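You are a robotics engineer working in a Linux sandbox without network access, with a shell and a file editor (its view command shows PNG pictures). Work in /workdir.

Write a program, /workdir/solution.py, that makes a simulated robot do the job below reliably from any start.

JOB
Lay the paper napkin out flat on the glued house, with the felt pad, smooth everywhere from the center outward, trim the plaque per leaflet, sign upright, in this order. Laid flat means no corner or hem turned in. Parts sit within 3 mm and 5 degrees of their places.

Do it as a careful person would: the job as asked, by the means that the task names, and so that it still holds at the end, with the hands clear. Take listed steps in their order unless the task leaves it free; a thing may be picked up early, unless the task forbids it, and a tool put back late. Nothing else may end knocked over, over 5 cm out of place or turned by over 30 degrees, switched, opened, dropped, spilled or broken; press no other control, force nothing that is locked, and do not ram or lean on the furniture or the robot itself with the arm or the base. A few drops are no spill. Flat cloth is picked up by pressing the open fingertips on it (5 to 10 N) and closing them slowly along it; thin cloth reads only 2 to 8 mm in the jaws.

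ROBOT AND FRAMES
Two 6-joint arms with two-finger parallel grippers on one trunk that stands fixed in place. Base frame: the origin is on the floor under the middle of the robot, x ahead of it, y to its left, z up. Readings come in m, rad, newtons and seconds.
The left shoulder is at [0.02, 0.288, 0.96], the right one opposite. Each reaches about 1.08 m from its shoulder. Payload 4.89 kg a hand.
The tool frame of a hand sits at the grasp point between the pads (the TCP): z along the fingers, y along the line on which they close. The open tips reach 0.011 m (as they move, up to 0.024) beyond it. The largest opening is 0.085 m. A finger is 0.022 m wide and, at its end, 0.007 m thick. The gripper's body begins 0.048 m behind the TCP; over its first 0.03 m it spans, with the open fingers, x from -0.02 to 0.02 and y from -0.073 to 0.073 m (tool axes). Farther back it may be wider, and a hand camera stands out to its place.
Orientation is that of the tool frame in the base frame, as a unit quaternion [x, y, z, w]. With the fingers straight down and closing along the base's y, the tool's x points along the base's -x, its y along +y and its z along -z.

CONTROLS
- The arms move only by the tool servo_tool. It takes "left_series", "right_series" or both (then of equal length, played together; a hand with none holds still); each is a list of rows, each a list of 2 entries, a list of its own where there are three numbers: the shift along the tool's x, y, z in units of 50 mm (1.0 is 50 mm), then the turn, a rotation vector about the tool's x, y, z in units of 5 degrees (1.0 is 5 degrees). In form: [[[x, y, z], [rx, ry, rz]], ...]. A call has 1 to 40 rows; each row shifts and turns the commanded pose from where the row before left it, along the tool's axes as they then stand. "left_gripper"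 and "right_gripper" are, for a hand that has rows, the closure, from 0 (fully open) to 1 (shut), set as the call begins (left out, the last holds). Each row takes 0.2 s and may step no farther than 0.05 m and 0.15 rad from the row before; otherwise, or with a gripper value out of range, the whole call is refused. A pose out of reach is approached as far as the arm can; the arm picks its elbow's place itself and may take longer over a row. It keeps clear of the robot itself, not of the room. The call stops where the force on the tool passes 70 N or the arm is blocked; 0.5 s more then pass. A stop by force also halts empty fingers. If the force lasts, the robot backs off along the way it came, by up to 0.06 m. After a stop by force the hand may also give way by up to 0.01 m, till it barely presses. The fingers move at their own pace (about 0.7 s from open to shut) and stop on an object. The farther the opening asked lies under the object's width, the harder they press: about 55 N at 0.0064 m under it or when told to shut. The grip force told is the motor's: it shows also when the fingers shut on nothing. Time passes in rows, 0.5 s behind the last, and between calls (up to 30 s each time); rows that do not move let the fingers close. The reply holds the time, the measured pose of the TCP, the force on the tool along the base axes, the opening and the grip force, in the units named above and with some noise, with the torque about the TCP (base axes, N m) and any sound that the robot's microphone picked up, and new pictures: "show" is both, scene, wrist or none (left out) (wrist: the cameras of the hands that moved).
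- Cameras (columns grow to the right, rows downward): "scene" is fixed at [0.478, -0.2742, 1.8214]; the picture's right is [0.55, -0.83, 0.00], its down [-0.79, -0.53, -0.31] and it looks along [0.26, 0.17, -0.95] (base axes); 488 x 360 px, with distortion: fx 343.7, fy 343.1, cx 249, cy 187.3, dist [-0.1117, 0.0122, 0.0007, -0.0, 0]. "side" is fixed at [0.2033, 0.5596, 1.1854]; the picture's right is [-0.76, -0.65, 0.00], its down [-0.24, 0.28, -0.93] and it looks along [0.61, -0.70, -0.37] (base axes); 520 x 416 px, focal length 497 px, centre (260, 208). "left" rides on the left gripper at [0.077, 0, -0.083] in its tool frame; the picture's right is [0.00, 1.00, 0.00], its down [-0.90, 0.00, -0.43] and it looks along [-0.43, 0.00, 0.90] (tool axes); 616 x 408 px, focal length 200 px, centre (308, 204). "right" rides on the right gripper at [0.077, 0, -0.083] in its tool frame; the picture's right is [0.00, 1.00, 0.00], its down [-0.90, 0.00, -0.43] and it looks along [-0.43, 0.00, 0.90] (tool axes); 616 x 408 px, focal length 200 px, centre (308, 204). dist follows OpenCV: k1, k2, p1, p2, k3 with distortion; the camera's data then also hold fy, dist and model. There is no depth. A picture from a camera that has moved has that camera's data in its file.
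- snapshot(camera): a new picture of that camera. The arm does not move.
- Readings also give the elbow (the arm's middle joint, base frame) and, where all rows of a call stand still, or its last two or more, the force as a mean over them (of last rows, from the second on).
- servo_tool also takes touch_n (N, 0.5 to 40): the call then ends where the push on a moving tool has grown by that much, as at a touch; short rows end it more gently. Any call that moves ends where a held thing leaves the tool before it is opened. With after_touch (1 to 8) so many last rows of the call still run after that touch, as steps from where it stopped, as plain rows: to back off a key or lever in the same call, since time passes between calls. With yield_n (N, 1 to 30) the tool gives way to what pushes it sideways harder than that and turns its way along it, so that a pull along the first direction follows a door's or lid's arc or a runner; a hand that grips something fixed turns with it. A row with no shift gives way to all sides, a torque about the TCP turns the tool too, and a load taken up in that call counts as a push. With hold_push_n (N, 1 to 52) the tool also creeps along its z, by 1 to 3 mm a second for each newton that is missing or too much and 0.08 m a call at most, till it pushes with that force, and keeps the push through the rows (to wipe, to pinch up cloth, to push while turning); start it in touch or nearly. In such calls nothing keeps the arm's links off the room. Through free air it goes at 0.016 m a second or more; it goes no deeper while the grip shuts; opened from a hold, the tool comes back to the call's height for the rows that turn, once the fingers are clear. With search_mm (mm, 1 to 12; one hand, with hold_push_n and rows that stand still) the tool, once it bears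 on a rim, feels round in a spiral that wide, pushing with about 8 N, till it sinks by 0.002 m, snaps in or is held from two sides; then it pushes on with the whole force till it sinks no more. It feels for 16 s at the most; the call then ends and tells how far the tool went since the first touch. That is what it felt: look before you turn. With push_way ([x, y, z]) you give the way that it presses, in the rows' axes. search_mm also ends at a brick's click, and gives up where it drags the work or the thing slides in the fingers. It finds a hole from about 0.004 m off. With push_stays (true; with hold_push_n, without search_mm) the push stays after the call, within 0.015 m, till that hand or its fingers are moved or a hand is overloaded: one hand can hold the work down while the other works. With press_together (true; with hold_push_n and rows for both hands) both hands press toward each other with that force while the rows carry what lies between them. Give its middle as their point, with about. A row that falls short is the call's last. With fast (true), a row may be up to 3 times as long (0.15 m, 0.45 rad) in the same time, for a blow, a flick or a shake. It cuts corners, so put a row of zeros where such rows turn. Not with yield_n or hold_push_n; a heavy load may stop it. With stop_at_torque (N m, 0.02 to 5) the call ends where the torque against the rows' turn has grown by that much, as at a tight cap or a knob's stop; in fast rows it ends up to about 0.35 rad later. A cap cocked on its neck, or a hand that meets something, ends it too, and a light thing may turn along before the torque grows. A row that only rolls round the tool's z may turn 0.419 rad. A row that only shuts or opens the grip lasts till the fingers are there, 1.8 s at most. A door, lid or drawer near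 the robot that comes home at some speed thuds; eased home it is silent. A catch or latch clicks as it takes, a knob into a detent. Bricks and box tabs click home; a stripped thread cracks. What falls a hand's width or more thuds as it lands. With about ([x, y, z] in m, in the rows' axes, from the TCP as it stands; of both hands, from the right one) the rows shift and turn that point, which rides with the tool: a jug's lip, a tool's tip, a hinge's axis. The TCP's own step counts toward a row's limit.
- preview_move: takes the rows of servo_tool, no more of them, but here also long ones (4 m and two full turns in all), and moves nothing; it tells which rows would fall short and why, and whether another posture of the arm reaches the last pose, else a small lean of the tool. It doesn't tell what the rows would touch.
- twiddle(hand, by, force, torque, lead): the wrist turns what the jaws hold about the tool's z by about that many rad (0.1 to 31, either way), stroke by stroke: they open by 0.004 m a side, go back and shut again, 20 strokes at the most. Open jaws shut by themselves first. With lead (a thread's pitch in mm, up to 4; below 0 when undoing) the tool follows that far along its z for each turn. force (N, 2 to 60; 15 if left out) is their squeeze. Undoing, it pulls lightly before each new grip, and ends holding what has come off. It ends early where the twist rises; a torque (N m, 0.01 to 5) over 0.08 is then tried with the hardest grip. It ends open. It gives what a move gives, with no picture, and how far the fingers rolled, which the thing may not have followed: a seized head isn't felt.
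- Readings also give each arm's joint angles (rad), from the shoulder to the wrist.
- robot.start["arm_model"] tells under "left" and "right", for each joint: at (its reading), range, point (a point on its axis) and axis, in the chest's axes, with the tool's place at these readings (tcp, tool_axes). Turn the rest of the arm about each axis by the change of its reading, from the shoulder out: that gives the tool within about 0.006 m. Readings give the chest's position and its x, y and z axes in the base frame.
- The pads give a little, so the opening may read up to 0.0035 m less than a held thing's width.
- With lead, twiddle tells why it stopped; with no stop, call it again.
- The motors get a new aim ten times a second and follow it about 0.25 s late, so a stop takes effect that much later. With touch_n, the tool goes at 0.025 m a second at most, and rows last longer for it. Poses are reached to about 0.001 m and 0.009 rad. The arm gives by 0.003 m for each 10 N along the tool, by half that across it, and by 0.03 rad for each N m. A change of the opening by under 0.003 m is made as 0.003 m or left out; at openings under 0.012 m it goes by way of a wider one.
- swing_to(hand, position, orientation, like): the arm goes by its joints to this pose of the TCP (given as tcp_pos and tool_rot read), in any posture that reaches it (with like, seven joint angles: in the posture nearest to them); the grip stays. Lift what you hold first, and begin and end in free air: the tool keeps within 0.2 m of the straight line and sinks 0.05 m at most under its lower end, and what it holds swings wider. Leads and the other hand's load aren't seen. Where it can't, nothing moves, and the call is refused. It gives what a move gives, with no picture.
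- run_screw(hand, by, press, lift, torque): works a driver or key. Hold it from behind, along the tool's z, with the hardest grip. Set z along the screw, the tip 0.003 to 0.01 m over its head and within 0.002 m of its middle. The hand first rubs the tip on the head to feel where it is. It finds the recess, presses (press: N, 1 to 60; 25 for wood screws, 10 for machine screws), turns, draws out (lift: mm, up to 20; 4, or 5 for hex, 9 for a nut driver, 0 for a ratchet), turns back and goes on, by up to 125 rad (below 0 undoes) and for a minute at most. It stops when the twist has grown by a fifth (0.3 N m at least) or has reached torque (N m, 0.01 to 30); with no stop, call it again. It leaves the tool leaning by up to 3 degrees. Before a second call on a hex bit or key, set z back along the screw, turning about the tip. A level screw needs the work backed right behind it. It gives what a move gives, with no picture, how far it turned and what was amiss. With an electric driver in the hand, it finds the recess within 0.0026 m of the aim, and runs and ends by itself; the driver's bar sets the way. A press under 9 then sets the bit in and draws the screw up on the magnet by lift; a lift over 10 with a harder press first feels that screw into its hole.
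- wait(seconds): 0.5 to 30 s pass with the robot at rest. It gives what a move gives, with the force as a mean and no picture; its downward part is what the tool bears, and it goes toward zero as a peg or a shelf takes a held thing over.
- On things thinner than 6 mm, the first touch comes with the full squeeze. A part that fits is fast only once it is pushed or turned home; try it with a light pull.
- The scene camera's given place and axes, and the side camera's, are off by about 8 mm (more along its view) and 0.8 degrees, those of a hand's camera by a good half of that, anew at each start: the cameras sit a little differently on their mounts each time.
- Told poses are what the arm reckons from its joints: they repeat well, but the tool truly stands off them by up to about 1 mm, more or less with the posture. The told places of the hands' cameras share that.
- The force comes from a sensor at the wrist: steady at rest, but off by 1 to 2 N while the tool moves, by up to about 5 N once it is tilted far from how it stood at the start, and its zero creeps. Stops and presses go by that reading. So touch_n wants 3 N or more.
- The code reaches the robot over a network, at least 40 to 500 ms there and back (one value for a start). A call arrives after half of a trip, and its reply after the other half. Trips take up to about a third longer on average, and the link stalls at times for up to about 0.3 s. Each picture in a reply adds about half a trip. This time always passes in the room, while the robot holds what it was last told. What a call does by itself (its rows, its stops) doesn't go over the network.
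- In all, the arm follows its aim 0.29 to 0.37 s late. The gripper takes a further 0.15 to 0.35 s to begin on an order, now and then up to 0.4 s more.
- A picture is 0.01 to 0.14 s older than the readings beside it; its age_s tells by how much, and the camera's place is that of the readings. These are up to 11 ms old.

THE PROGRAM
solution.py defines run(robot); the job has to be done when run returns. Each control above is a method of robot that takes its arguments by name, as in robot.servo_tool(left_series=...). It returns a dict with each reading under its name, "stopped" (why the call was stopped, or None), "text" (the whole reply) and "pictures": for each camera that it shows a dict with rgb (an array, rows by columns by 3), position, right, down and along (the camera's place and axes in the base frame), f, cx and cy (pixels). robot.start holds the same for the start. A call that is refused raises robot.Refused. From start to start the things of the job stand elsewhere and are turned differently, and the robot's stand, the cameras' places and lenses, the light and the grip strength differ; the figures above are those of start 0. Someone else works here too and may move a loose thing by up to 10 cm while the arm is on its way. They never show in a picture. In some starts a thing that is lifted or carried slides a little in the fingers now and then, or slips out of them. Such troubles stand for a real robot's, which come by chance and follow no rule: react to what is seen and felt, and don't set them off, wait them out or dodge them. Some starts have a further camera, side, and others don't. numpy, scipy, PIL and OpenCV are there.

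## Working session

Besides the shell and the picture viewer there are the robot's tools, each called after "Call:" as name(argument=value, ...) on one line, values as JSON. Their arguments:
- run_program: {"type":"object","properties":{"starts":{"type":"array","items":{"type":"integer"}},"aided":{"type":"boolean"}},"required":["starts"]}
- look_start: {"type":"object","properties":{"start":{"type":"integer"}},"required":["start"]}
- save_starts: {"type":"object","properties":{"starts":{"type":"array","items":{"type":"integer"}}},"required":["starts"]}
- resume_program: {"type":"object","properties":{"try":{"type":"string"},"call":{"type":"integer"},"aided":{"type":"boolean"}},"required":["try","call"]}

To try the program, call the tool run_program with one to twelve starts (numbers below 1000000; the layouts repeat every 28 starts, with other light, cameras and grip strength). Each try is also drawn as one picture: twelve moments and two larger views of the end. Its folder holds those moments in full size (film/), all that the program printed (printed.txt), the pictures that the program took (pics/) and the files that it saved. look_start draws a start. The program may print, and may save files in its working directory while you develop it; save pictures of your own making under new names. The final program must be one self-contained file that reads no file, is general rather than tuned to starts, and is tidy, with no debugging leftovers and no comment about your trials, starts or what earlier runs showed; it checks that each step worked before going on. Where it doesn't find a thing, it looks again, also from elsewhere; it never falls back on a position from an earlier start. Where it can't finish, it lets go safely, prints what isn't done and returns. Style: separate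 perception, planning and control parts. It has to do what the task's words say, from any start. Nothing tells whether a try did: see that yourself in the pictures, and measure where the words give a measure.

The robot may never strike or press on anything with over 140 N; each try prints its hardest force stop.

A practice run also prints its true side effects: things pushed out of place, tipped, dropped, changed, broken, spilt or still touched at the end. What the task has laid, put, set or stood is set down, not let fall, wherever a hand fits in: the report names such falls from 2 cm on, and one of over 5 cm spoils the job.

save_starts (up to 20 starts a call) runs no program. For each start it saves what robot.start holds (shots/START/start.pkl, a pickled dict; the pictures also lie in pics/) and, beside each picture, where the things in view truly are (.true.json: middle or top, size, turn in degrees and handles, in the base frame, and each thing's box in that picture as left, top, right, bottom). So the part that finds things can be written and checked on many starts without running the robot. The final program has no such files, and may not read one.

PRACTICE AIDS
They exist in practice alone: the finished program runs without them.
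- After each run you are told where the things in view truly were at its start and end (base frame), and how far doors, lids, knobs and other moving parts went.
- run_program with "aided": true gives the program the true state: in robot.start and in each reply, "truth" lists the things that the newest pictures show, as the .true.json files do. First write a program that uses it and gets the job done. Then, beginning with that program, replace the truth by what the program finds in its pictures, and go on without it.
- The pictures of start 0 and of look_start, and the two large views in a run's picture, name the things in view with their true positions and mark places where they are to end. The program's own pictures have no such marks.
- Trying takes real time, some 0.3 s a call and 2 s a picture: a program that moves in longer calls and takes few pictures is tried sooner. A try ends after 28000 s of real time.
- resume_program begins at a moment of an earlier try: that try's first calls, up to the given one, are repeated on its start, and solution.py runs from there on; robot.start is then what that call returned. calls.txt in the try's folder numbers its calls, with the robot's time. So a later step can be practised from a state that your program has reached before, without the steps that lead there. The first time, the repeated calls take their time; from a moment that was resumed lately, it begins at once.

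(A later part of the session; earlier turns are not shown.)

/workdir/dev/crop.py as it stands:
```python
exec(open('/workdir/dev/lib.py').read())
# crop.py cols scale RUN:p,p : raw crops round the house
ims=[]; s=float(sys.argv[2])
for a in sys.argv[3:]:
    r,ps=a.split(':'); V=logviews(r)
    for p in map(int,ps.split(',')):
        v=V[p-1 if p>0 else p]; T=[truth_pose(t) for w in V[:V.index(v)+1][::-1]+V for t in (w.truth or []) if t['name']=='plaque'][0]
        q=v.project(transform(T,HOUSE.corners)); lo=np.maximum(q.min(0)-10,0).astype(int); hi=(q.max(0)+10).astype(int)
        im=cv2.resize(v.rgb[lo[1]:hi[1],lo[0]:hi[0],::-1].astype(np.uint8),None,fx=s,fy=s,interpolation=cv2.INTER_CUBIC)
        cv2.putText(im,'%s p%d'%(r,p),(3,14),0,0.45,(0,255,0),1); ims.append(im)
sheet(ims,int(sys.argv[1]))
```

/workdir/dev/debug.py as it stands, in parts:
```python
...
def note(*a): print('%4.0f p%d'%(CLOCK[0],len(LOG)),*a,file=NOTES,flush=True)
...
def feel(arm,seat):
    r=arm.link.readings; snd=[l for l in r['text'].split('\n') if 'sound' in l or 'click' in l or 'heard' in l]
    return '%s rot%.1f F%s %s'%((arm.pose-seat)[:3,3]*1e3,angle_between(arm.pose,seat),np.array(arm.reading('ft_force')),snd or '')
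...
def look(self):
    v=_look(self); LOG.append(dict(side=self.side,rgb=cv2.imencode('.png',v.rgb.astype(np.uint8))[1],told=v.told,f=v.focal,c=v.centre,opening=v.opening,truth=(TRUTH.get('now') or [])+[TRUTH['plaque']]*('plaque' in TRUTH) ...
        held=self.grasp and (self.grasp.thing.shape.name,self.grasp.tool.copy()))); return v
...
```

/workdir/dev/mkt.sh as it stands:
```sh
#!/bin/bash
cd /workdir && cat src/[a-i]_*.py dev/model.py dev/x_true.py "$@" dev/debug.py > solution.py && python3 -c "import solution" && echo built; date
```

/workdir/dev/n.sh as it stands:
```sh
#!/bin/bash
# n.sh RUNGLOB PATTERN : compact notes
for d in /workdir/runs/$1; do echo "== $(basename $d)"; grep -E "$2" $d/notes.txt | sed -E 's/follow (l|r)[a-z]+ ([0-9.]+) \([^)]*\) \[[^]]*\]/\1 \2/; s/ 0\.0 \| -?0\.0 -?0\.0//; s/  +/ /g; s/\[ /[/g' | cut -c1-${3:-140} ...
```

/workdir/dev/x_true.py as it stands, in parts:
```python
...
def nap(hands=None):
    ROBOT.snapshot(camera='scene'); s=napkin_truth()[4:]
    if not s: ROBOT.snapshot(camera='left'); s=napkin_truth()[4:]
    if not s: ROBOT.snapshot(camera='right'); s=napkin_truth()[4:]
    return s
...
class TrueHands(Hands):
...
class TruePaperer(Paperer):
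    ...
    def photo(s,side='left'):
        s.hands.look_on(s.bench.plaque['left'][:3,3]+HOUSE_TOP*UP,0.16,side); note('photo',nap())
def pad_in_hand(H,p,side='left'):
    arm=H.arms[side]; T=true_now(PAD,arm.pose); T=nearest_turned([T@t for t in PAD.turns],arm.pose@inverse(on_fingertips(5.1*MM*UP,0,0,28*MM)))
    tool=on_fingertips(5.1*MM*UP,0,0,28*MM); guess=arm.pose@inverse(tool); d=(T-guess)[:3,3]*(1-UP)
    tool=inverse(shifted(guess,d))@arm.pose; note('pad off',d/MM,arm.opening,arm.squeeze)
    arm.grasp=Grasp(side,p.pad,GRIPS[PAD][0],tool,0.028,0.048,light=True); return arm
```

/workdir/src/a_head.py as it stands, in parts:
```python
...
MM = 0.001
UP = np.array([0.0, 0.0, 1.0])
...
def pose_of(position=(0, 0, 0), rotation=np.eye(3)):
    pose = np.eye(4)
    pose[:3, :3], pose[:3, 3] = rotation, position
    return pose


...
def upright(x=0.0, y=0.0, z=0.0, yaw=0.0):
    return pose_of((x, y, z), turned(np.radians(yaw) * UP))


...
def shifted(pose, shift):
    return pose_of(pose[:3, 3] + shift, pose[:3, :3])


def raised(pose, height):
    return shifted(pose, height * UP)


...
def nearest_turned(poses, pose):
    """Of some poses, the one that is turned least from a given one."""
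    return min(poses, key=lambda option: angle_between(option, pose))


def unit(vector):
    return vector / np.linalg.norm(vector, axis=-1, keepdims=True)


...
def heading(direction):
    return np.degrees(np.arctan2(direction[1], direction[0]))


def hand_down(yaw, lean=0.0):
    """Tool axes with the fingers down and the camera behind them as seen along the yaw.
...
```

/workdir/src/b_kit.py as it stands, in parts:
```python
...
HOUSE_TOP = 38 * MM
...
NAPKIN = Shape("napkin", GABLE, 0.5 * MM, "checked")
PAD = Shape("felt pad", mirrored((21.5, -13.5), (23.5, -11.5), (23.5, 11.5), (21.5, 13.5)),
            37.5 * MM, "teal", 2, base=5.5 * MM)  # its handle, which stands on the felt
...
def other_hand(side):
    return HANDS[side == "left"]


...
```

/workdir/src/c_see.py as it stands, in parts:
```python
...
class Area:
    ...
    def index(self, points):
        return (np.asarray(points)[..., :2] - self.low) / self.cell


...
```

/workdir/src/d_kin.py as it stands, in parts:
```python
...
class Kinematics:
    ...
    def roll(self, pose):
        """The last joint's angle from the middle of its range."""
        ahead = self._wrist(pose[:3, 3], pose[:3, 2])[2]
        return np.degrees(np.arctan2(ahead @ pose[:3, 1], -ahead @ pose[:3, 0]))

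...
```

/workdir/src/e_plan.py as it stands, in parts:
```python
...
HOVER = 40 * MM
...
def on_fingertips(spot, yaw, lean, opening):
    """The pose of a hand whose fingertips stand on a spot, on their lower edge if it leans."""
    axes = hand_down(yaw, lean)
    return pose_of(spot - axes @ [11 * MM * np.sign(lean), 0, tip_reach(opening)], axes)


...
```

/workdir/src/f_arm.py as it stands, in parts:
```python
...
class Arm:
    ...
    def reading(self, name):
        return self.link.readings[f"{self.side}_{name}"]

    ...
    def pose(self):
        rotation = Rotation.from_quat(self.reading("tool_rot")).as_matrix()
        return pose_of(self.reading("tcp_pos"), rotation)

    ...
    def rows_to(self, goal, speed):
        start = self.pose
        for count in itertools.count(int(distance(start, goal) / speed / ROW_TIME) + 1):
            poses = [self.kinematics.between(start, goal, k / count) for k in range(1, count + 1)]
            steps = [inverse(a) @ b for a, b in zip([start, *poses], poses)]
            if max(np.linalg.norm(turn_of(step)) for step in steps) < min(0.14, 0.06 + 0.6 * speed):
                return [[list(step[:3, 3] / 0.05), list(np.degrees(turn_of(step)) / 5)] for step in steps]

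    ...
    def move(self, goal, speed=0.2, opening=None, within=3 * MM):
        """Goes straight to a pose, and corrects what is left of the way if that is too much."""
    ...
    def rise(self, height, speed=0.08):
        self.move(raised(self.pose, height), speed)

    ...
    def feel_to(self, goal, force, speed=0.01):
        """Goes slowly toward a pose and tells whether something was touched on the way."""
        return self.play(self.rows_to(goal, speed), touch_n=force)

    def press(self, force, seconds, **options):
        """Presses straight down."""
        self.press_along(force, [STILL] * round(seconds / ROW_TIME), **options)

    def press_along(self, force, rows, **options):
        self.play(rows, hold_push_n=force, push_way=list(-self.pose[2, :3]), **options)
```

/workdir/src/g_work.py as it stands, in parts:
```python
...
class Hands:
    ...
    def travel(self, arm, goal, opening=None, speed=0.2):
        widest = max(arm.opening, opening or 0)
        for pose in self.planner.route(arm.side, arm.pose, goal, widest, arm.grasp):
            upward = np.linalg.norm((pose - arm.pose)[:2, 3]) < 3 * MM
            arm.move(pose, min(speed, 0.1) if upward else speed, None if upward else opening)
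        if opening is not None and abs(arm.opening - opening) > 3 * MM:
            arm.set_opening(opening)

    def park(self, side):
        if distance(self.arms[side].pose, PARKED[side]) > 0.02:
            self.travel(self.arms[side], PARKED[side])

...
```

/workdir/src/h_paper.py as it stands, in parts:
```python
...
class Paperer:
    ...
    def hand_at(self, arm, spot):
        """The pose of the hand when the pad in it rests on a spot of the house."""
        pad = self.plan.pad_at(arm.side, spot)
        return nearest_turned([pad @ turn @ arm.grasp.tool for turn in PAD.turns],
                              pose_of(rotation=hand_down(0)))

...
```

Call:
resume_program(try="065_start13", call=81, aided=true)

```text
start 13: the program ran to its end; ended at 184 s after 52 calls; force stops 0; side effects: none; picture: runs/069_start13/film.png
truly, at the start (base frame, m): paper napkin middle [0.732, 0.222, 0.741], its own corners [[0.664, 0.276, 0.74], [0.664, 0.168, 0.74], [0.772, 0.168, 0.74], [0.773, 0.276, 0.741]], 100% lying open; glued house top [0.77, 0.013, 0.778], turned -86.0 degrees; felt pad middle [0.667, 0.341, 0.759], turned -82.0 degrees; plaque middle [0.782, 0.014, 0.759], turned -86.0 degrees; roof slat middle [0.64, -0.252, 0.756], turned -80.0 degrees; roof slat middle [0.925, -0.352, 0.756], turned 154.0 degrees; chimney middle [0.799, -0.353, 0.755], turned 78.0 degrees; flat tree middle [0.794, -0.225, 0.753], turned -169.0 degrees; flat tree middle [0.677, -0.484, 0.753], turned -99.0 degrees; star middle [0.909, -0.27, 0.75], turned -108.0 degrees; snowflake disc middle [0.623, 0.239, 0.75], turned 60.0 degrees; noel sign middle [0.708, -0.252, 0.75], turned -97.0 degrees; gold tree middle [0.677, 0.407, 0.772], turned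 180.0 degrees; tiny house middle [0.677, 0.475, 0.773], turned -84.0 degrees
truly, at the end (base frame, m): paper napkin middle [0.766, 0.013, 0.78], its own corners [[0.694, 0.061, 0.778], [0.703, -0.047, 0.778], [0.812, -0.037, 0.782], [0.802, 0.069, 0.783]], 100% lying open; glued house top [0.77, 0.013, 0.778], turned -86.0 degrees; felt pad middle [0.835, 0.014, 0.845], turned 0.0 degrees; plaque middle [0.782, 0.014, 0.759], turned -86.0 degrees; roof slat middle [0.64, -0.252, 0.756], turned -80.0 degrees; roof slat middle [0.925, -0.352, 0.756], turned 154.0 degrees; chimney middle [0.799, -0.353, 0.755], turned 78.0 degrees; flat tree middle [0.794, -0.225, 0.753], turned -169.0 degrees; flat tree middle [0.677, -0.484, 0.753], turned -99.0 degrees; star middle [0.909, -0.27, 0.75], turned -108.0 degrees; snowflake disc middle [0.623, 0.239, 0.75], turned 60.0 degrees; noel sign middle [0.708, -0.252, 0.75], turned -97.0 degrees; leaflet middle [1.121, 0.027, 0.873], turned -74.0 degrees; gold tree middle [0.677, 0.407, 0.772], turned 180.0 degrees
```

```bash
cd /workdir; dev/n.sh '069*' '.' 150
```

```text
== 069_start13
 144 p0 inspect d[-0.1 0.6] rot1 L[0 2 -3 1] z[0 0 5 10] top15 open1.0
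 144 p0 pad off [-0.8 0. -0. ] 0.0281 3.0
 148 p0 [0. -12.] near d[-0.1 0.6] rot1 L[0 2 -3 1] z[0 0 5 10] top15 open1.0
 150 p0 down [0.3 0. 0. ] rot0.5 F[-1.2 0.5 4.1] d[0.1 -0.1] rot1 L[0 1 -5 -1] z[1 0 6 16] top19 open1.0
 151 p0 up d[0.1 0.1] rot1 L[0 1 -4 0] z[1 0 6 13] top16 open1.0
 154 p0 [21.5 -19.3] near d[0.1 0.1] rot1 L[0 1 -4 0] z[1 0 6 13] top16 open1.0
 156 p0 down [0.6 0.4 0. ] rot0.3 F[-0.8 0.1 4.1] d[0.1 0.1] rot1 L[0 1 -4 0] z[1 0 7 12] top16 open1.0
 157 p0 up d[0.1 0.1] rot1 L[0 1 -4 0] z[1 0 8 12] top16 open1.0
 160 p0 [-21.5 -19.3] near d[0.1 0.1] rot1 L[0 1 -4 0] z[1 0 8 12] top16 open1.0
 162 p0 down [-0. 0. -0.1] rot0.5 F[-1.1 0.5 4.2] d[0.1 0.1] rot1 L[0 1 -4 0] z[0 0 7 11] top18 open1.0
 164 p0 up d[0.1 0.1] rot1 L[0 1 -4 0] z[1 0 8 12] top16 open1.0
 166 p0 [21.5 3. ] near d[0.1 0.1] rot1 L[0 1 -4 0] z[1 0 8 12] top16 open1.0
 169 p0 down [0.7 0.4 -0.1] rot0.5 F[-0.8 0.6 4.2] d[0.3 0.1] rot2 L[0 1 -3 -1] z[1 0 2 18] top22 open1.0
 170 p0 up d[0.4 -0.2] rot1 L[0 1 -4 -1] z[0 0 6 16] top21 open1.0
 173 p0 [-21.5 3. ] near d[-0.2 0.4] rot1 L[0 1 -3 1] z[0 0 9 7] top18 open1.0
 175 p0 down [0.1 0. 0. ] rot0.3 F[-1.3 0. 4.5] d[-0.4 0.2] rot1 L[0 0 -4 0] z[0 0 10 4] top17 open1.0
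 176 p0 up d[-0.2 0.4] rot1 L[0 1 -3 0] z[0 0 9 5] top19 open1.0
 179 p0 [10.8 15. ] near d[-0.2 0.4] rot1 L[0 1 -3 0] z[0 0 8 5] top19 open1.0
 181 p0 down [0.5 0.1 0.3] rot0.3 F[-1.5 0.6 4.9] d[-0.1 0.6] rot1 L[0 2 -3 0] z[0 0 3 7] top16 open1.0
 182 p0 up d[-0.1 0.6] rot1 L[0 2 -2 0] z[0 0 4 5] top23 open1.0
 184 p1 photo d[-0.1 0.6] rot1 L[0 2 -2 0] z[0 0 4 5] top23 open1.0
```

```bash
cd /workdir; cat > dev/x_path.py <<'E'
def path(p,arm,pts,N=4,speed=.022,log=1,hop=15*MM,settle=1.4):
    pts=np.array(pts,float)*MM; start=p.hand_at(arm,pts[0])
    arm.move(raised(start,hop),.1); arm.move(raised(start,.003),.05); arm.press(N,settle)
    for k,q in enumerate(pts[1:]):
        goal=shifted(arm.pose,(p.hand_at(arm,q)-arm.pose)[:3,3]*(1-UP)); arm.press_along(N,arm.rows_to(goal,speed))
        if log and (k+1)%log==0: note('  to',q/MM,np.array(arm.reading('ft_force')),nap())
    arm.rise(hop); note('end',pts[-1]/MM,nap())
C=(0,-12)
E
cat > dev/x_1.py <<'E'
def run(robot):
    H=TrueHands(robot); p=TruePaperer(H); arm=pad_in_hand(H,p); note(nap())
    for e in [(0,66),(0,-71),(43,-12),(-43,-12),(36,26),(-43,-71),(-36,26),(43,-71)]:
        path(p,arm,[C,np.add(C,e)/2,e],log=0)
    p.photo()
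E
dev/mkt.sh dev/x_path.py dev/x_1.py
```

```text
built
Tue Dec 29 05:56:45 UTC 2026
```

Call:
resume_program(try="065_start13", call=81, aided=true)

```text
start 13: the program ran to its end; ended at 229 s after 64 calls; force stops 0; side effects: none; picture: runs/070_start13/film.png
truly, at the start (base frame, m): paper napkin middle [0.732, 0.222, 0.741], its own corners [[0.664, 0.276, 0.74], [0.664, 0.168, 0.74], [0.772, 0.168, 0.74], [0.773, 0.276, 0.741]], 100% lying open; glued house top [0.77, 0.013, 0.778], turned -86.0 degrees; felt pad middle [0.667, 0.341, 0.759], turned -82.0 degrees; plaque middle [0.782, 0.014, 0.759], turned -86.0 degrees; roof slat middle [0.64, -0.252, 0.756], turned -80.0 degrees; roof slat middle [0.925, -0.352, 0.756], turned 154.0 degrees; chimney middle [0.799, -0.353, 0.755], turned 78.0 degrees; flat tree middle [0.794, -0.225, 0.753], turned -169.0 degrees; flat tree middle [0.677, -0.484, 0.753], turned -99.0 degrees; star middle [0.909, -0.27, 0.75], turned -108.0 degrees; snowflake disc middle [0.623, 0.239, 0.75], turned 60.0 degrees; noel sign middle [0.708, -0.252, 0.75], turned -97.0 degrees; gold tree middle [0.677, 0.407, 0.772], turned 180.0 degrees; tiny house middle [0.677, 0.475, 0.773], turned -84.0 degrees
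truly, at the end (base frame, m): paper napkin middle [0.787, 0.012, 0.784], its own corners [[0.724, 0.026, 0.781], [0.766, -0.029, 0.778], [0.813, -0.032, 0.785], [0.807, 0.061, 0.792]], 64% lying open; glued house top [0.77, 0.013, 0.778], turned -86.0 degrees; felt pad middle [0.835, 0.014, 0.846], turned 0.0 degrees; plaque middle [0.782, 0.014, 0.759], turned -86.0 degrees; roof slat middle [0.64, -0.252, 0.756], turned -80.0 degrees; roof slat middle [0.925, -0.352, 0.756], turned 154.0 degrees; chimney middle [0.799, -0.353, 0.755], turned 78.0 degrees; flat tree middle [0.794, -0.225, 0.753], turned -169.0 degrees; flat tree middle [0.677, -0.484, 0.753], turned -99.0 degrees; star middle [0.909, -0.27, 0.75], turned -108.0 degrees; snowflake disc middle [0.623, 0.239, 0.75], turned 60.0 degrees; noel sign middle [0.708, -0.252, 0.75], turned -97.0 degrees; leaflet middle [1.121, 0.027, 0.873], turned -74.0 degrees; gold tree middle [0.677, 0.407, 0.772], turned 180.0 degrees
```

```bash
cd /workdir; dev/n.sh '070*' '.' 150
```

```text
== 070_start13
 144 p0 pad off [-1. -0.1 -0. ] 0.0281 3.2
 144 p0 d[-0.1 0.6] rot1 L[0 2 -3 1] z[0 0 5 10] top15 open1.0
 156 p0 end [0. 66.] d[0.7 68.1] rot-3 L[-1 -13 -10 -2] z[0 0 -20 -5] top7 open1.0
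 166 p0 end [0. -71.] d[0.6 67.6] rot-2 L[-2 -13 -13 -1] z[0 0 -20 -12] top3 open1.0
 175 p0 end [43. -12.] d[34.9 66.1] rot1 L[-10 -18 -9 -7] z[4 -17 -19 18] top23 open0.86
 185 p0 end [-43. -12.] d[9.3 64.2] rot-1 L[-23 -19 -10 -10] z[0 2 -6 -5] top14 open0.87
 195 p0 end [36. 26.] d[17.3 84.2] rot15 L[-21 -21 -9 -20] z[4 -3 -20 -1] top14 open0.8
 206 p0 end [-43. -71.] d[-12.4 37.9] rot11 L[-25 -18 -9 -29] z[1 8 1 9] top18 open0.81
 216 p0 end [-36. 26.] d[-34.2 61.1] rot15 L[-35 -50 -13 -17] z[2 7 9 -16] top19 open0.67
 227 p0 end [43. -71.] d[-0.1 24.1] rot14 L[-39 -60 -15 -17] z[3 0 7 14] top17 open0.64
 228 p1 photo d[-0.1 24.1] rot14 L[-39 -60 -15 -17] z[3 0 7 14] top17 open0.64
```

```bash
cd /workdir; cat >> dev/x_path.py <<'E'
def hand_for(p,arm,spot,way):
    pad=p.bench.plaque[arm.side]@upright(*np.array(spot)*MM,HOUSE_TOP+NAPKIN.height,heading(way)+90)
    want=0 if abs((p.bench.plaque[arm.side][:2,:2]@way)[1])>.7 else (-90 if arm.side=='left' else 90)
    return nearest_turned([pad@t@arm.grasp.tool for t in PAD.turns],pose_of(rotation=hand_down(want)))
def hold(p,holder,spot,way,spread=80,N=6):
    H=p.hands; pose=p.bench.plaque[holder.side]@on_fingertips(np.append(np.array(spot)*MM,HOUSE_TOP),heading(-np.array(way)),-62,spread*MM)
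    H.travel(holder,raised(pose,HOVER),spread*MM,.15); holder.move(raised(pose,7*MM),.05,within=1*MM); holder.feel_to(raised(pose,-.01),3); holder.press(N,1.0,push_stays=True)
    note('hold',spot,feel(holder,pose),nap())
def lanes(p,arm,way,hspot,L,N=4,speed=.022,spread=80):
    H=p.hands; holder=H.arms[other_hand(arm.side)]; way=np.array(way,float)
    aside=raised(hand_for(p,arm,np.array(C)+60*way,way),HOVER); arm.move(raised(arm.pose,max(aside[2,3]-arm.pose[2,3],0)),.1); arm.move(aside,.12)
    hold(p,holder,hspot,way,spread)
    for a,b in L:
        start=hand_for(p,arm,a,way); arm.move(raised(start,.015),.1); arm.move(raised(start,.003),.05); arm.press(N,1.2); s=nap()
        goal=shifted(arm.pose,(hand_for(p,arm,b,way)-arm.pose)[:3,3]*(1-UP)); arm.press_along(N,arm.rows_to(goal,speed)); f=np.array(arm.reading('ft_force'))
        arm.rise(.015); note('   dn',s); note(a,b,f,nap())
    arm.move(aside,.1); holder.rise(HOVER,.05); note('off',nap())
E
cat > dev/x_1.py <<'E'
def run(robot):
    H=TrueHands(robot); p=TruePaperer(H); arm=pad_in_hand(H,p); note(nap())
    lanes(p,arm,(0,1),(0,-72),[(C,(0,72)),((-27,-12),(-27,40)),((27,-12),(27,40))],N=3)
    lanes(p,arm,(-1,0),(43,-33),[(C,(-45,-12)),((0,-58),(-45,-58))],N=3)
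    H.park('right'); p.photo()
E
dev/mkt.sh dev/x_path.py dev/x_1.py
```

```text
built
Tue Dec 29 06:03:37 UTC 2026
```

Call:
resume_program(try="065_start13", call=81, aided=true)

```text
start 13: the program ran to its end; ended at 241 s after 65 calls; force stops 0; side effects: none; picture: runs/071_start13/film.png
truly, at the start (base frame, m): paper napkin middle [0.732, 0.222, 0.741], its own corners [[0.664, 0.276, 0.74], [0.664, 0.168, 0.74], [0.772, 0.168, 0.74], [0.773, 0.276, 0.741]], 100% lying open; glued house top [0.77, 0.013, 0.778], turned -86.0 degrees; felt pad middle [0.667, 0.341, 0.759], turned -82.0 degrees; plaque middle [0.782, 0.014, 0.759], turned -86.0 degrees; roof slat middle [0.64, -0.252, 0.756], turned -80.0 degrees; roof slat middle [0.925, -0.352, 0.756], turned 154.0 degrees; chimney middle [0.799, -0.353, 0.755], turned 78.0 degrees; flat tree middle [0.794, -0.225, 0.753], turned -169.0 degrees; flat tree middle [0.677, -0.484, 0.753], turned -99.0 degrees; star middle [0.909, -0.27, 0.75], turned -108.0 degrees; snowflake disc middle [0.623, 0.239, 0.75], turned 60.0 degrees; noel sign middle [0.708, -0.252, 0.75], turned -97.0 degrees; gold tree middle [0.677, 0.407, 0.772], turned 180.0 degrees; tiny house middle [0.677, 0.475, 0.773], turned -84.0 degrees
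truly, at the end (base frame, m): paper napkin middle [0.767, 0.015, 0.779], its own corners [[0.699, 0.061, 0.778], [0.714, -0.042, 0.781], [0.802, -0.02, 0.783], [0.801, 0.047, 0.778]], 75% lying open; glued house top [0.77, 0.013, 0.778], turned -86.0 degrees; felt pad middle [0.836, 0.014, 0.846], turned 0.0 degrees; plaque middle [0.782, 0.014, 0.759], turned -86.0 degrees; roof slat middle [0.64, -0.252, 0.756], turned -80.0 degrees; roof slat middle [0.925, -0.352, 0.756], turned 154.0 degrees; chimney middle [0.799, -0.353, 0.755], turned 78.0 degrees; flat tree middle [0.794, -0.225, 0.753], turned -169.0 degrees; flat tree middle [0.677, -0.484, 0.753], turned -99.0 degrees; star middle [0.909, -0.27, 0.75], turned -108.0 degrees; snowflake disc middle [0.623, 0.239, 0.75], turned 60.0 degrees; noel sign middle [0.708, -0.252, 0.75], turned -97.0 degrees; leaflet middle [1.121, 0.027, 0.873], turned -74.0 degrees; gold tree middle [0.677, 0.407, 0.772], turned 180.0 degrees
```

```bash
cd /workdir; dev/n.sh '071*' '.' 150; python3 dev/crop.py 4 2.5 '071*:1'
```

```text
== 071_start13
 144 p0 pad off [-1. -0.1 -0. ] 0.0281 3.2
 144 p0 d[-0.1 0.6] rot1 L[0 2 -3 1] z[0 0 5 10] top15 open1.0
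 160 p0 hold (0, -72) [-0. 0.3 0.6] rot0.2 F[2.6 1.1 6.3] d[-0.1 0.6] rot1 L[0 2 -3 1] z[0 0 5 10] top15 open1.0
 170 p0 dn d[0.1 0.1] rot1 L[0 1 -4 0] z[0 0 7 14] top18 open1.0
 170 p0 (0, -12) (0, 72) [-2.1 -0.3 2.9] d[2.5 -1.6] rot3 L[-1 -5 -32 -7] z[0 5 6 14] top15 open0.86
 180 p0 dn d[1.5 -1.5] rot2 L[-1 -5 -28 -8] z[0 5 6 1] top13 open0.86
 180 p0 (-27, -12) (-27, 40) [-2.5 0. 3.7] d[2.9 -0.3] rot1 L[-2 -5 -31 -3] z[0 5 6 0] top10 open0.86
 189 p0 dn d[2.9 -0.3] rot1 L[-2 -5 -32 -3] z[0 5 4 0] top10 open0.86
 189 p0 (27, -12) (27, 40) [-2.4 -0.3 3.4] d[0.3 0.1] rot2 L[-2 -8 -39 -3] z[0 7 12 0] top12 open0.84
 192 p0 off d[1.5 2.5] rot2 L[-1 -9 -33 -5] z[1 5 8 0] top9 open0.84
 214 p0 hold (43, -33) [0.6 0.2 0.5] rot0.5 F[1.7 2.3 7.8] d[1.4 2.3] rot2 L[-2 -8 -33 -5] z[0 4 7 0] top9 open0.84
 223 p0 dn d[1.4 2.3] rot2 L[-2 -8 -33 -5] z[1 4 7 0] top9 open0.84
 223 p0 (0, -12) (-45, -12) [-0.3 -1.6 2.2] d[0.1 1.1] rot2 L[-4 -16 -41 -5] z[0 3 5 0] top16 open0.75
 232 p0 dn d[0.1 1.1] rot2 L[-4 -16 -41 -5] z[0 2 5 0] top16 open0.75
 232 p0 (0, -58) (-45, -58) [-0.2 -1.7 2.8] d[-0.1 1.1] rot2 L[-3 -16 -41 -5] z[0 2 4 0] top17 open0.76
 236 p0 off d[-0.2 1.9] rot1 L[-4 -17 -41 -5] z[0 3 5 0] top16 open0.75
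 241 p1 photo d[-0.2 1.9] rot1 L[-4 -17 -41 -5] z[0 3 5 0] top16 open0.75
```

```bash
cd /workdir; python3 dev/crop.py 3 3.5 '071*:1' '069*:1' '070*:1'
```

```text
(no output)
```

View /workdir/v/a.png

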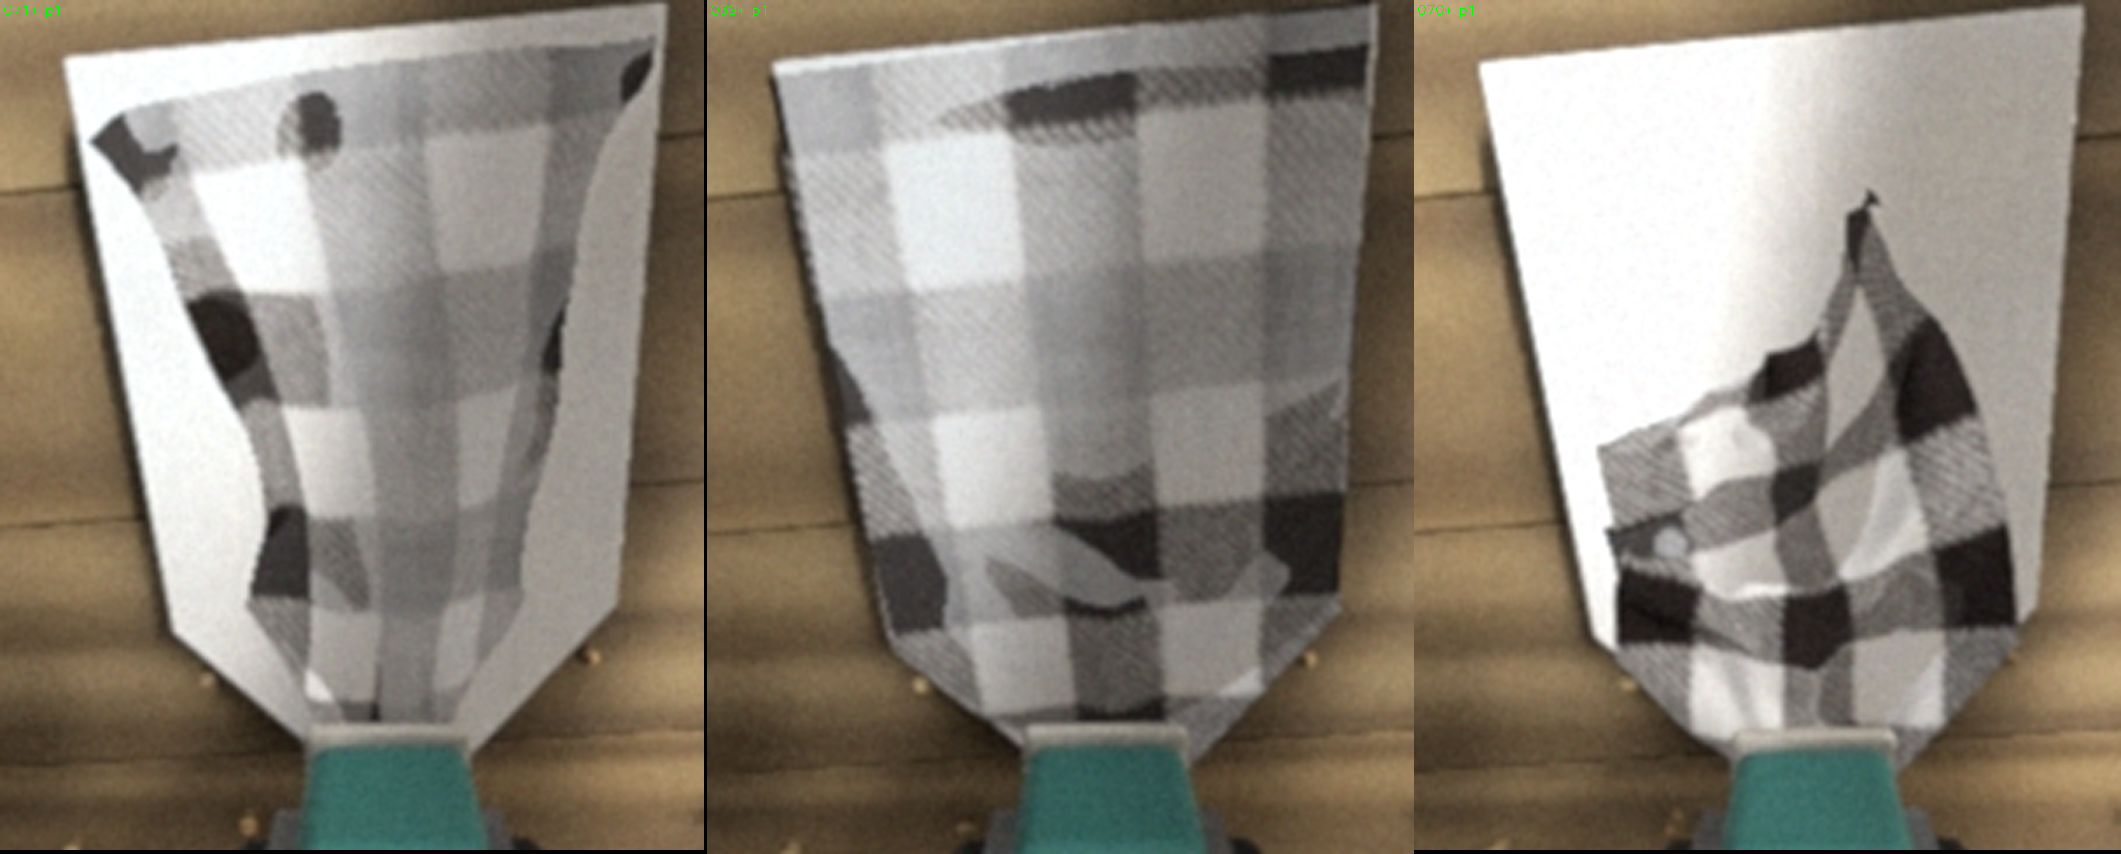

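```bash
cd /workdir; cat > dev/x_1.py <<'E'
def spread(H,arm,x,y,yaw,a,b,N):
    P=H.bench.plaque['left']
    pose=min((P@on_fingertips(np.array([x*MM,y*MM,HOUSE_TOP]),yaw+k,0,a*MM) for k in(0,180)),key=lambda q:abs(arm.kinematics.roll(q)))
    H.travel(arm,raised(pose,HOVER),a*MM,.15); arm.move(raised(pose,7*MM),.05,within=1*MM); arm.feel_to(raised(pose,-.01),3); arm.press(N,1.0)
    note('  down',feel(arm,pose),nap()); arm.look()
    for k,o in enumerate(np.linspace(a,b,int((b-a)/5)+1)[1:]):
        arm.press(N,.8,opening=o*MM)
        if k%2: note('  open',arm.opening,feel(arm,pose),nap())
    arm.look(); arm.rise(HOVER,.05); note('spread',x,y,a,b,nap()); arm.look()
def run(robot):
    H=TrueHands(robot); p=TruePaperer(H); L=H.arms['left']
    spread(H,L,10,8,90,24,74,10); p.photo()
E
dev/mkt.sh dev/x_1.py
```

```text
built
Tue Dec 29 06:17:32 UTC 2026
```

Call:
resume_program(try="065_start7", call=298, aided=true)

```text
start 7: the program ran to its end; ended at 563 s after 32 calls; force stops 0; side effects: none; picture: runs/072_start7/film.png
truly, at the start (base frame, m): paper napkin middle [0.782, 0.122, 0.741], its own corners [[0.714, 0.176, 0.74], [0.714, 0.068, 0.74], [0.822, 0.068, 0.74], [0.822, 0.176, 0.741]], 100% lying open; glued house top [0.832, -0.12, 0.778], turned 2.0 degrees; felt pad middle [0.816, 0.245, 0.759], turned -115.0 degrees; plaque middle [0.832, -0.108, 0.759], turned 2.0 degrees; roof slat middle [0.691, -0.447, 0.756], turned 78.0 degrees; roof slat middle [0.766, -0.588, 0.756], turned -19.0 degrees; chimney middle [0.768, -0.504, 0.755], turned -123.0 degrees; flat tree middle [0.924, -0.349, 0.753], turned -61.0 degrees; flat tree middle [0.796, -0.422, 0.753], turned 94.0 degrees; star middle [0.829, -0.33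, 0.75], turned -174.0 degrees; snowflake disc middle [0.723, 0.224, 0.75], turned 92.0 degrees; noel sign middle [0.74, -0.327, 0.75], turned -93.0 degrees; gold tree middle [0.727, 0.307, 0.772], turned -180.0 degrees; tiny house middle [0.727, 0.375, 0.773], turned -84.0 degrees
truly, at the end (base frame, m): paper napkin middle [0.797, -0.107, 0.779], its own corners [[0.746, -0.169, 0.787], [0.846, -0.168, 0.782], [0.839, -0.069, 0.779], [0.766, -0.075, 0.78]], 77% lying open; glued house top [0.794, -0.102, 0.778], turned 0.0 degrees; felt pad middle [0.814, 0.245, 0.759], turned -114.0 degrees; plaque middle [0.794, -0.09, 0.759], turned 0.0 degrees; roof slat middle [0.691, -0.447, 0.756], turned 78.0 degrees; roof slat middle [0.766, -0.588, 0.756], turned -19.0 degrees; chimney middle [0.768, -0.504, 0.755], turned -123.0 degrees; flat tree middle [0.924, -0.349, 0.753], turned -61.0 degrees; flat tree middle [0.796, -0.422, 0.753], turned 94.0 degrees; star middle [0.829, -0.33, 0.75], turned -174.0 degrees; snowflake disc middle [0.723, 0.224, 0.75], turned 92.0 degrees; noel sign middle [0.74, -0.327, 0.75], turned -93.0 degrees; leaflet middle [1.15, -0.134, 0.873], turned -79.0 degrees; gold tree middle [0.727, 0.307, 0.772], turned -180.0 degrees
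```

```bash
cd /workdir; dev/n.sh '072*' '.' 150; python3 dev/crop.py 4 1.5 '072*:1,2,3,4'
```

```text
== 072_start7
 525 p0 down [0.2 -0.4 0.9] rot0.2 F[-1.7 1.4 9.4] d[3.9 -0. ] rot3 L[-8 -8 -29 -10] z[7 4 4 1] top7 open0.82
 529 p1 open 0.0344 [0.3 -0.4 -0.2] rot0.3 F[-1.2 1. 10.3] d[3.8 0.2] rot2 L[-8 -8 -28 -10] z[7 4 4 1] top8 open0.82
 533 p1 open 0.044 [0.3 -0.7 -1.6] rot0.3 F[0. -0.1 9.7] d[3.8 -0.3] rot2 L[-8 -9 -28 -9] z[7 4 4 1] top8 open0.82
 542 p1 open 0.0552 [0.1 -0.6 -4.1] rot0.5 F[-1. 0.4 10.4] d[3.8 -0.3] rot2 L[-8 -9 -30 -10] z[8 4 4 1] top9 open0.82
 547 p1 open 0.064 [0.4 -0.5 -6.4] rot0.5 F[-0.6 0.7 10.9] d[4. 0.2] rot2 L[-8 -8 -39 -12] z[10 4 0 1] top10 open0.75
 556 p1 open 0.0756 [0.5 -0.3 -10. ] rot0.3 F[-0.7 0.5 9.9] d[3.8 -0.3] rot2 L[-8 -9 -34 -10] z[7 4 0 1] top8 open0.78
 557 p2 STOP stopped in row 3 (left hand): the held thing left the tool; the commanded pose is now the measured one
 559 p2 spread 10 8 24 74 d[4. -0.3] rot2 L[-8 -9 -35 -12] z[9 4 1 2] top9 open0.77
 562 p4 photo d[4. -0.3] rot2 L[-8 -9 -35 -12] z[9 4 1 2] top9 open0.77
```

View /workdir/v/a.png

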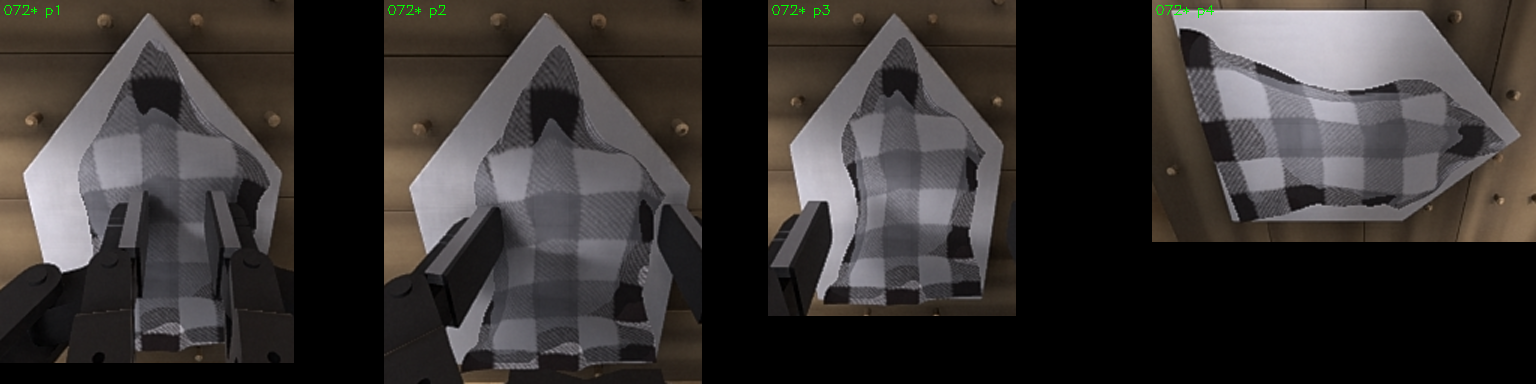

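```bash
cd /workdir; cat >> dev/x_path.py <<'E'
def flicks(p,arm,ends,s=10,N=4,speed=.022,settle=1.2):
    for e in ends:
        e=np.array(e,float); d=e-C; a=e-s*unit(d) if np.linalg.norm(d)>1 else e
        start=p.hand_at(arm,a*MM); arm.move(raised(start,.022),.1); arm.move(raised(start,.003),.05); arm.press(N,settle); t=nap()
        if s and a is not e:
            goal=shifted(arm.pose,(p.hand_at(arm,e*MM)-start)[:3,3]*(1-UP)); arm.press_along(N,arm.rows_to(goal,speed))
        arm.rise(.022); note(e,t[t.index('L'):t.index(' z')],'>',nap())
ENDS=[C,(0,28),(0,-55),(22,-12),(-22,-12),(22,25),(-22,-58),(-22,25),(22,-58),(0,64),(42,-62),(-42,0),(42,0),(-42,-62)]
E
cat > dev/x_1.py <<'E'
def run(robot):
    H=TrueHands(robot); p=TruePaperer(H); arm=pad_in_hand(H,p); note(nap())
    flicks(p,arm,ENDS); p.photo()
E
dev/mkt.sh dev/x_path.py dev/x_1.py
```

```text
built
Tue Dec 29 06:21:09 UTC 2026
```

Call:
resume_program(try="065_start13", call=81, aided=true)

```text
start 13: the program ran to its end; ended at 252 s after 105 calls; force stops 0; side effects: none; picture: runs/073_start13/film.png
truly, at the start (base frame, m): paper napkin middle [0.732, 0.222, 0.741], its own corners [[0.664, 0.276, 0.74], [0.664, 0.168, 0.74], [0.772, 0.168, 0.74], [0.773, 0.276, 0.741]], 100% lying open; glued house top [0.77, 0.013, 0.778], turned -86.0 degrees; felt pad middle [0.667, 0.341, 0.759], turned -82.0 degrees; plaque middle [0.782, 0.014, 0.759], turned -86.0 degrees; roof slat middle [0.64, -0.252, 0.756], turned -80.0 degrees; roof slat middle [0.925, -0.352, 0.756], turned 154.0 degrees; chimney middle [0.799, -0.353, 0.755], turned 78.0 degrees; flat tree middle [0.794, -0.225, 0.753], turned -169.0 degrees; flat tree middle [0.677, -0.484, 0.753], turned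 -99.0 degrees; star middle [0.909, -0.27, 0.75], turned -108.0 degrees; snowflake disc middle [0.623, 0.239, 0.75], turned 60.0 degrees; noel sign middle [0.708, -0.252, 0.75], turned -97.0 degrees; gold tree middle [0.677, 0.407, 0.772], turned 180.0 degrees; tiny house middle [0.677, 0.475, 0.773], turned -84.0 degrees
truly, at the end (base frame, m): paper napkin middle [0.769, 0.01, 0.78], its own corners [[0.707, 0.048, 0.779], [0.725, -0.042, 0.793], [0.809, -0.028, 0.784], [0.794, 0.049, 0.782]], 69% lying open; glued house top [0.77, 0.013, 0.778], turned -86.0 degrees; felt pad middle [0.835, 0.014, 0.846], turned 0.0 degrees; plaque middle [0.782, 0.014, 0.759], turned -86.0 degrees; roof slat middle [0.64, -0.252, 0.756], turned -80.0 degrees; roof slat middle [0.925, -0.352, 0.756], turned 154.0 degrees; chimney middle [0.799, -0.353, 0.755], turned 78.0 degrees; flat tree middle [0.794, -0.225, 0.753], turned -169.0 degrees; flat tree middle [0.677, -0.484, 0.753], turned -99.0 degrees; star middle [0.909, -0.27, 0.75], turned -108.0 degrees; snowflake disc middle [0.623, 0.239, 0.75], turned 60.0 degrees; noel sign middle [0.708, -0.252, 0.75], turned -97.0 degrees; leaflet middle [1.121, 0.027, 0.873], turned -74.0 degrees; gold tree middle [0.677, 0.407, 0.772], turned 180.0 degrees
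```

```bash
cd /workdir; dev/n.sh '073*' '.' 150; python3 dev/crop.py 4 2.5 '073*:1'
```

```text
== 073_start13
 144 p0 pad off [-1. -0.1 -0. ] 0.0281 3.2
 144 p0 d[-0.1 0.6] rot1 L[0 2 -3 1] z[0 0 5 10] top15 open1.0
 150 p0 [0. -12.] L[0 1 -5 -1] > d[0.1 0.1] rot1 L[0 1 -4 0] z[1 0 6 13] top16 open1.0
 158 p0 [0. 28.] L[0 1 -7 0] > d[2.9 7.8] rot4 L[-1 -4 -7 -1] z[8 10 9 15] top18 open1.0
 165 p0 [0. -55.] L[-2 -4 -9 0] > d[1.6 2.4] rot7 L[-7 -6 -14 -3] z[17 17 8 8] top17 open0.94
 173 p0 [22. -12.] L[-8 -6 -15 -3] > d[9.2 1.9] rot4 L[-9 -9 -18 -2] z[16 11 9 9] top21 open0.88
 180 p0 [-22. -12.] L[-8 -9 -16 -4] > d[6. 2.3] rot4 L[-7 -15 -21 -12] z[23 15 10 9] top23 open0.85
 187 p0 [22. 25.] L[-6 -14 -20 -12] > d[6.7 5.8] rot6 L[-7 -14 -19 -16] z[23 14 6 9] top23 open0.82
 195 p0 [-22. -58.] L[-4 -14 -19 -11] > d[6.8 1.3] rot3 L[-8 -18 -22 -13] z[5 10 5 9] top21 open0.82
 202 p0 [-22. 25.] L[-8 -18 -19 -11] > d[4. 7.4] rot4 L[-14 -15 -21 -19] z[9 12 3 5] top17 open0.79
 210 p0 [22. -58.] L[-16 -16 -22 -19] > d[3.4 6.1] rot6 L[-20 -21 -23 -19] z[9 19 4 10] top19 open0.79
 218 p0 [0. 64.] L[-21 -21 -24 -18] > d[3.3 10. ] rot6 L[-19 -23 -26 -20] z[8 17 3 6] top17 open0.77
 226 p0 [42. -62.] L[-16 -16 -26 -20] > d[10.4 1.6] rot3 L[-16 -16 -26 -19] z[10 7 3 6] top12 open0.76
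 234 p0 [-42. 0.] L[-16 -17 -24 -18] > d[2.8 5.7] rot5 L[-15 -17 -25 -19] z[8 8 3 3] top14 open0.76
 242 p0 [42. 0.] L[-16 -15 -25 -19] > d[5.6 8.9] rot6 L[-20 -19 -31 -23] z[8 16 1 2] top16 open0.7
 250 p0 [-42. -62.] L[-17 -19 -31 -25] > d[1.9 6.1] rot7 L[-15 -22 -30 -21] z[1 15 6 4] top16 open0.69
 251 p1 photo d[1.9 6.1] rot7 L[-15 -22 -30 -21] z[1 15 6 4] top16 open0.69
```

```bash
cd /workdir; cat > dev/x_1.py <<'E'
def run(robot):
    H=TrueHands(robot); p=TruePaperer(H); arm=pad_in_hand(H,p); note(nap())
    for N,v,sg in [(4,.12,1),(4,.12,-1),(1.2,.022,1),(1.2,.022,-1),(12,.05,1),(12,.05,-1),(4,.003,1)]:
        start=p.hand_at(arm,np.array([-6*sg,-35])*MM); arm.move(raised(start,.015),.1); arm.move(raised(start,.003),.05); arm.press(N,1.6)
        goal=shifted(arm.pose,(p.hand_at(arm,np.array([(18 if v>.01 else 4)*sg,-35])*MM)-start)[:3,3]*(1-UP)); arm.press_along(N,arm.rows_to(goal,v)); f=feel(arm,goal)
        arm.rise(.015); note(N,v,sg,f,arm.squeeze,nap())
    p.photo()
E
dev/mkt.sh dev/x_path.py dev/x_1.py
```

```text
built
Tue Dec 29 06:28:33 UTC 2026
```

Call:
resume_program(try="065_start13", call=81, aided=true)

```text
start 13: the program ran to its end; ended at 202 s after 52 calls; force stops 0; side effects: none; picture: runs/074_start13/film.png
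truly, at the start (base frame, m): paper napkin middle [0.732, 0.222, 0.741], its own corners [[0.664, 0.276, 0.74], [0.664, 0.168, 0.74], [0.772, 0.168, 0.74], [0.773, 0.276, 0.741]], 100% lying open; glued house top [0.77, 0.013, 0.778], turned -86.0 degrees; felt pad middle [0.667, 0.341, 0.759], turned -82.0 degrees; plaque middle [0.782, 0.014, 0.759], turned -86.0 degrees; roof slat middle [0.64, -0.252, 0.756], turned -80.0 degrees; roof slat middle [0.925, -0.352, 0.756], turned 154.0 degrees; chimney middle [0.799, -0.353, 0.755], turned 78.0 degrees; flat tree middle [0.794, -0.225, 0.753], turned -169.0 degrees; flat tree middle [0.677, -0.484, 0.753], turned -99.0 degrees; star middle [0.909, -0.27, 0.75], turned -108.0 degrees; snowflake disc middle [0.623, 0.239, 0.75], turned 60.0 degrees; noel sign middle [0.708, -0.252, 0.75], turned -97.0 degrees; gold tree middle [0.677, 0.407, 0.772], turned 180.0 degrees; tiny house middle [0.677, 0.475, 0.773], turned -84.0 degrees
truly, at the end (base frame, m): paper napkin middle [0.765, 0.027, 0.784], its own corners [[0.697, 0.056, 0.783], [0.709, -0.019, 0.79], [0.805, -0.017, 0.782], [0.788, 0.062, 0.811]], 77% lying open; glued house top [0.77, 0.013, 0.778], turned -86.0 degrees; felt pad middle [0.835, 0.014, 0.845], turned 0.0 degrees; plaque middle [0.782, 0.014, 0.759], turned -86.0 degrees; roof slat middle [0.64, -0.252, 0.756], turned -80.0 degrees; roof slat middle [0.925, -0.352, 0.756], turned 154.0 degrees; chimney middle [0.799, -0.353, 0.755], turned 78.0 degrees; flat tree middle [0.794, -0.225, 0.753], turned -169.0 degrees; flat tree middle [0.677, -0.484, 0.753], turned -99.0 degrees; star middle [0.909, -0.27, 0.75], turned -108.0 degrees; snowflake disc middle [0.623, 0.239, 0.75], turned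 60.0 degrees; noel sign middle [0.708, -0.252, 0.75], turned -97.0 degrees; leaflet middle [1.121, 0.027, 0.873], turned -74.0 degrees; gold tree middle [0.677, 0.407, 0.772], turned 180.0 degrees
```

```bash
cd /workdir; dev/n.sh '074*' '.' 170
```

```text
== 074_start13
 144 p0 pad off [-1. -0.1 -0. ] 0.0281 3.2
 144 p0 d[-0.1 0.6] rot1 L[0 2 -3 1] z[0 0 5 10] top15 open1.0
 152 p0 4 0.12 1 [0.3 0.4 -0.2] rot0.1 F[-0.4 1.3 4. ] 3.2 d[17. 0.8] rot-1 L[-12 -7 -10 -9] z[15 7 6 22] top22 open0.93
 159 p0 4 0.12 -1 [0.4 -1.3 0.1] rot0.3 F[0. -1.6 4. ] 3.1 d[-5.3 1.1] rot-2 L[-11 -7 -9 -10] z[11 6 8 19] top21 open0.94
 166 p0 1.2 0.022 1 [-0.2 0.3 -0.1] rot0.2 F[-0.1 1.3 2.4] 2.4 d[-4.1 0.7] rot0 L[-13 -8 -10 -7] z[11 9 8 21] top21 open0.93
 174 p0 1.2 0.022 -1 [-0.3 0.1 0.1] rot0.0 F[-0.3 -1.4 2.4] 3.3 d[-21.3 -3.2] rot5 L[-31 -8 -22 -13] z[4 10 4 32] top32 open0.8
 182 p0 12 0.05 1 [0.3 1. 0.1] rot0.2 F[0.1 3.6 11.4] 3.4 d[-0.6 -1.5] rot7 L[-32 -14 -23 -12] z[3 15 5 32] top32 open0.75
 190 p0 12 0.05 -1 [0.2 -1.9 0. ] rot0.2 F[0.2 -3.2 10.7] 2.8 d[-21.9 -2. ] rot7 L[-31 -13 -22 -12] z[4 13 4 33] top33 open0.77
 200 p0 4 0.003 1 [0.1 -0.1 0.2] rot0.1 F[-0.1 1.8 5. ] 3.3 d[-12.2 -1.9] rot7 L[-32 -12 -22 -12] z[4 12 4 33] top33 open0.77
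 202 p1 photo d[-12.2 -1.9] rot7 L[-32 -12 -22 -13] z[5 12 4 33] top33 open0.77
```

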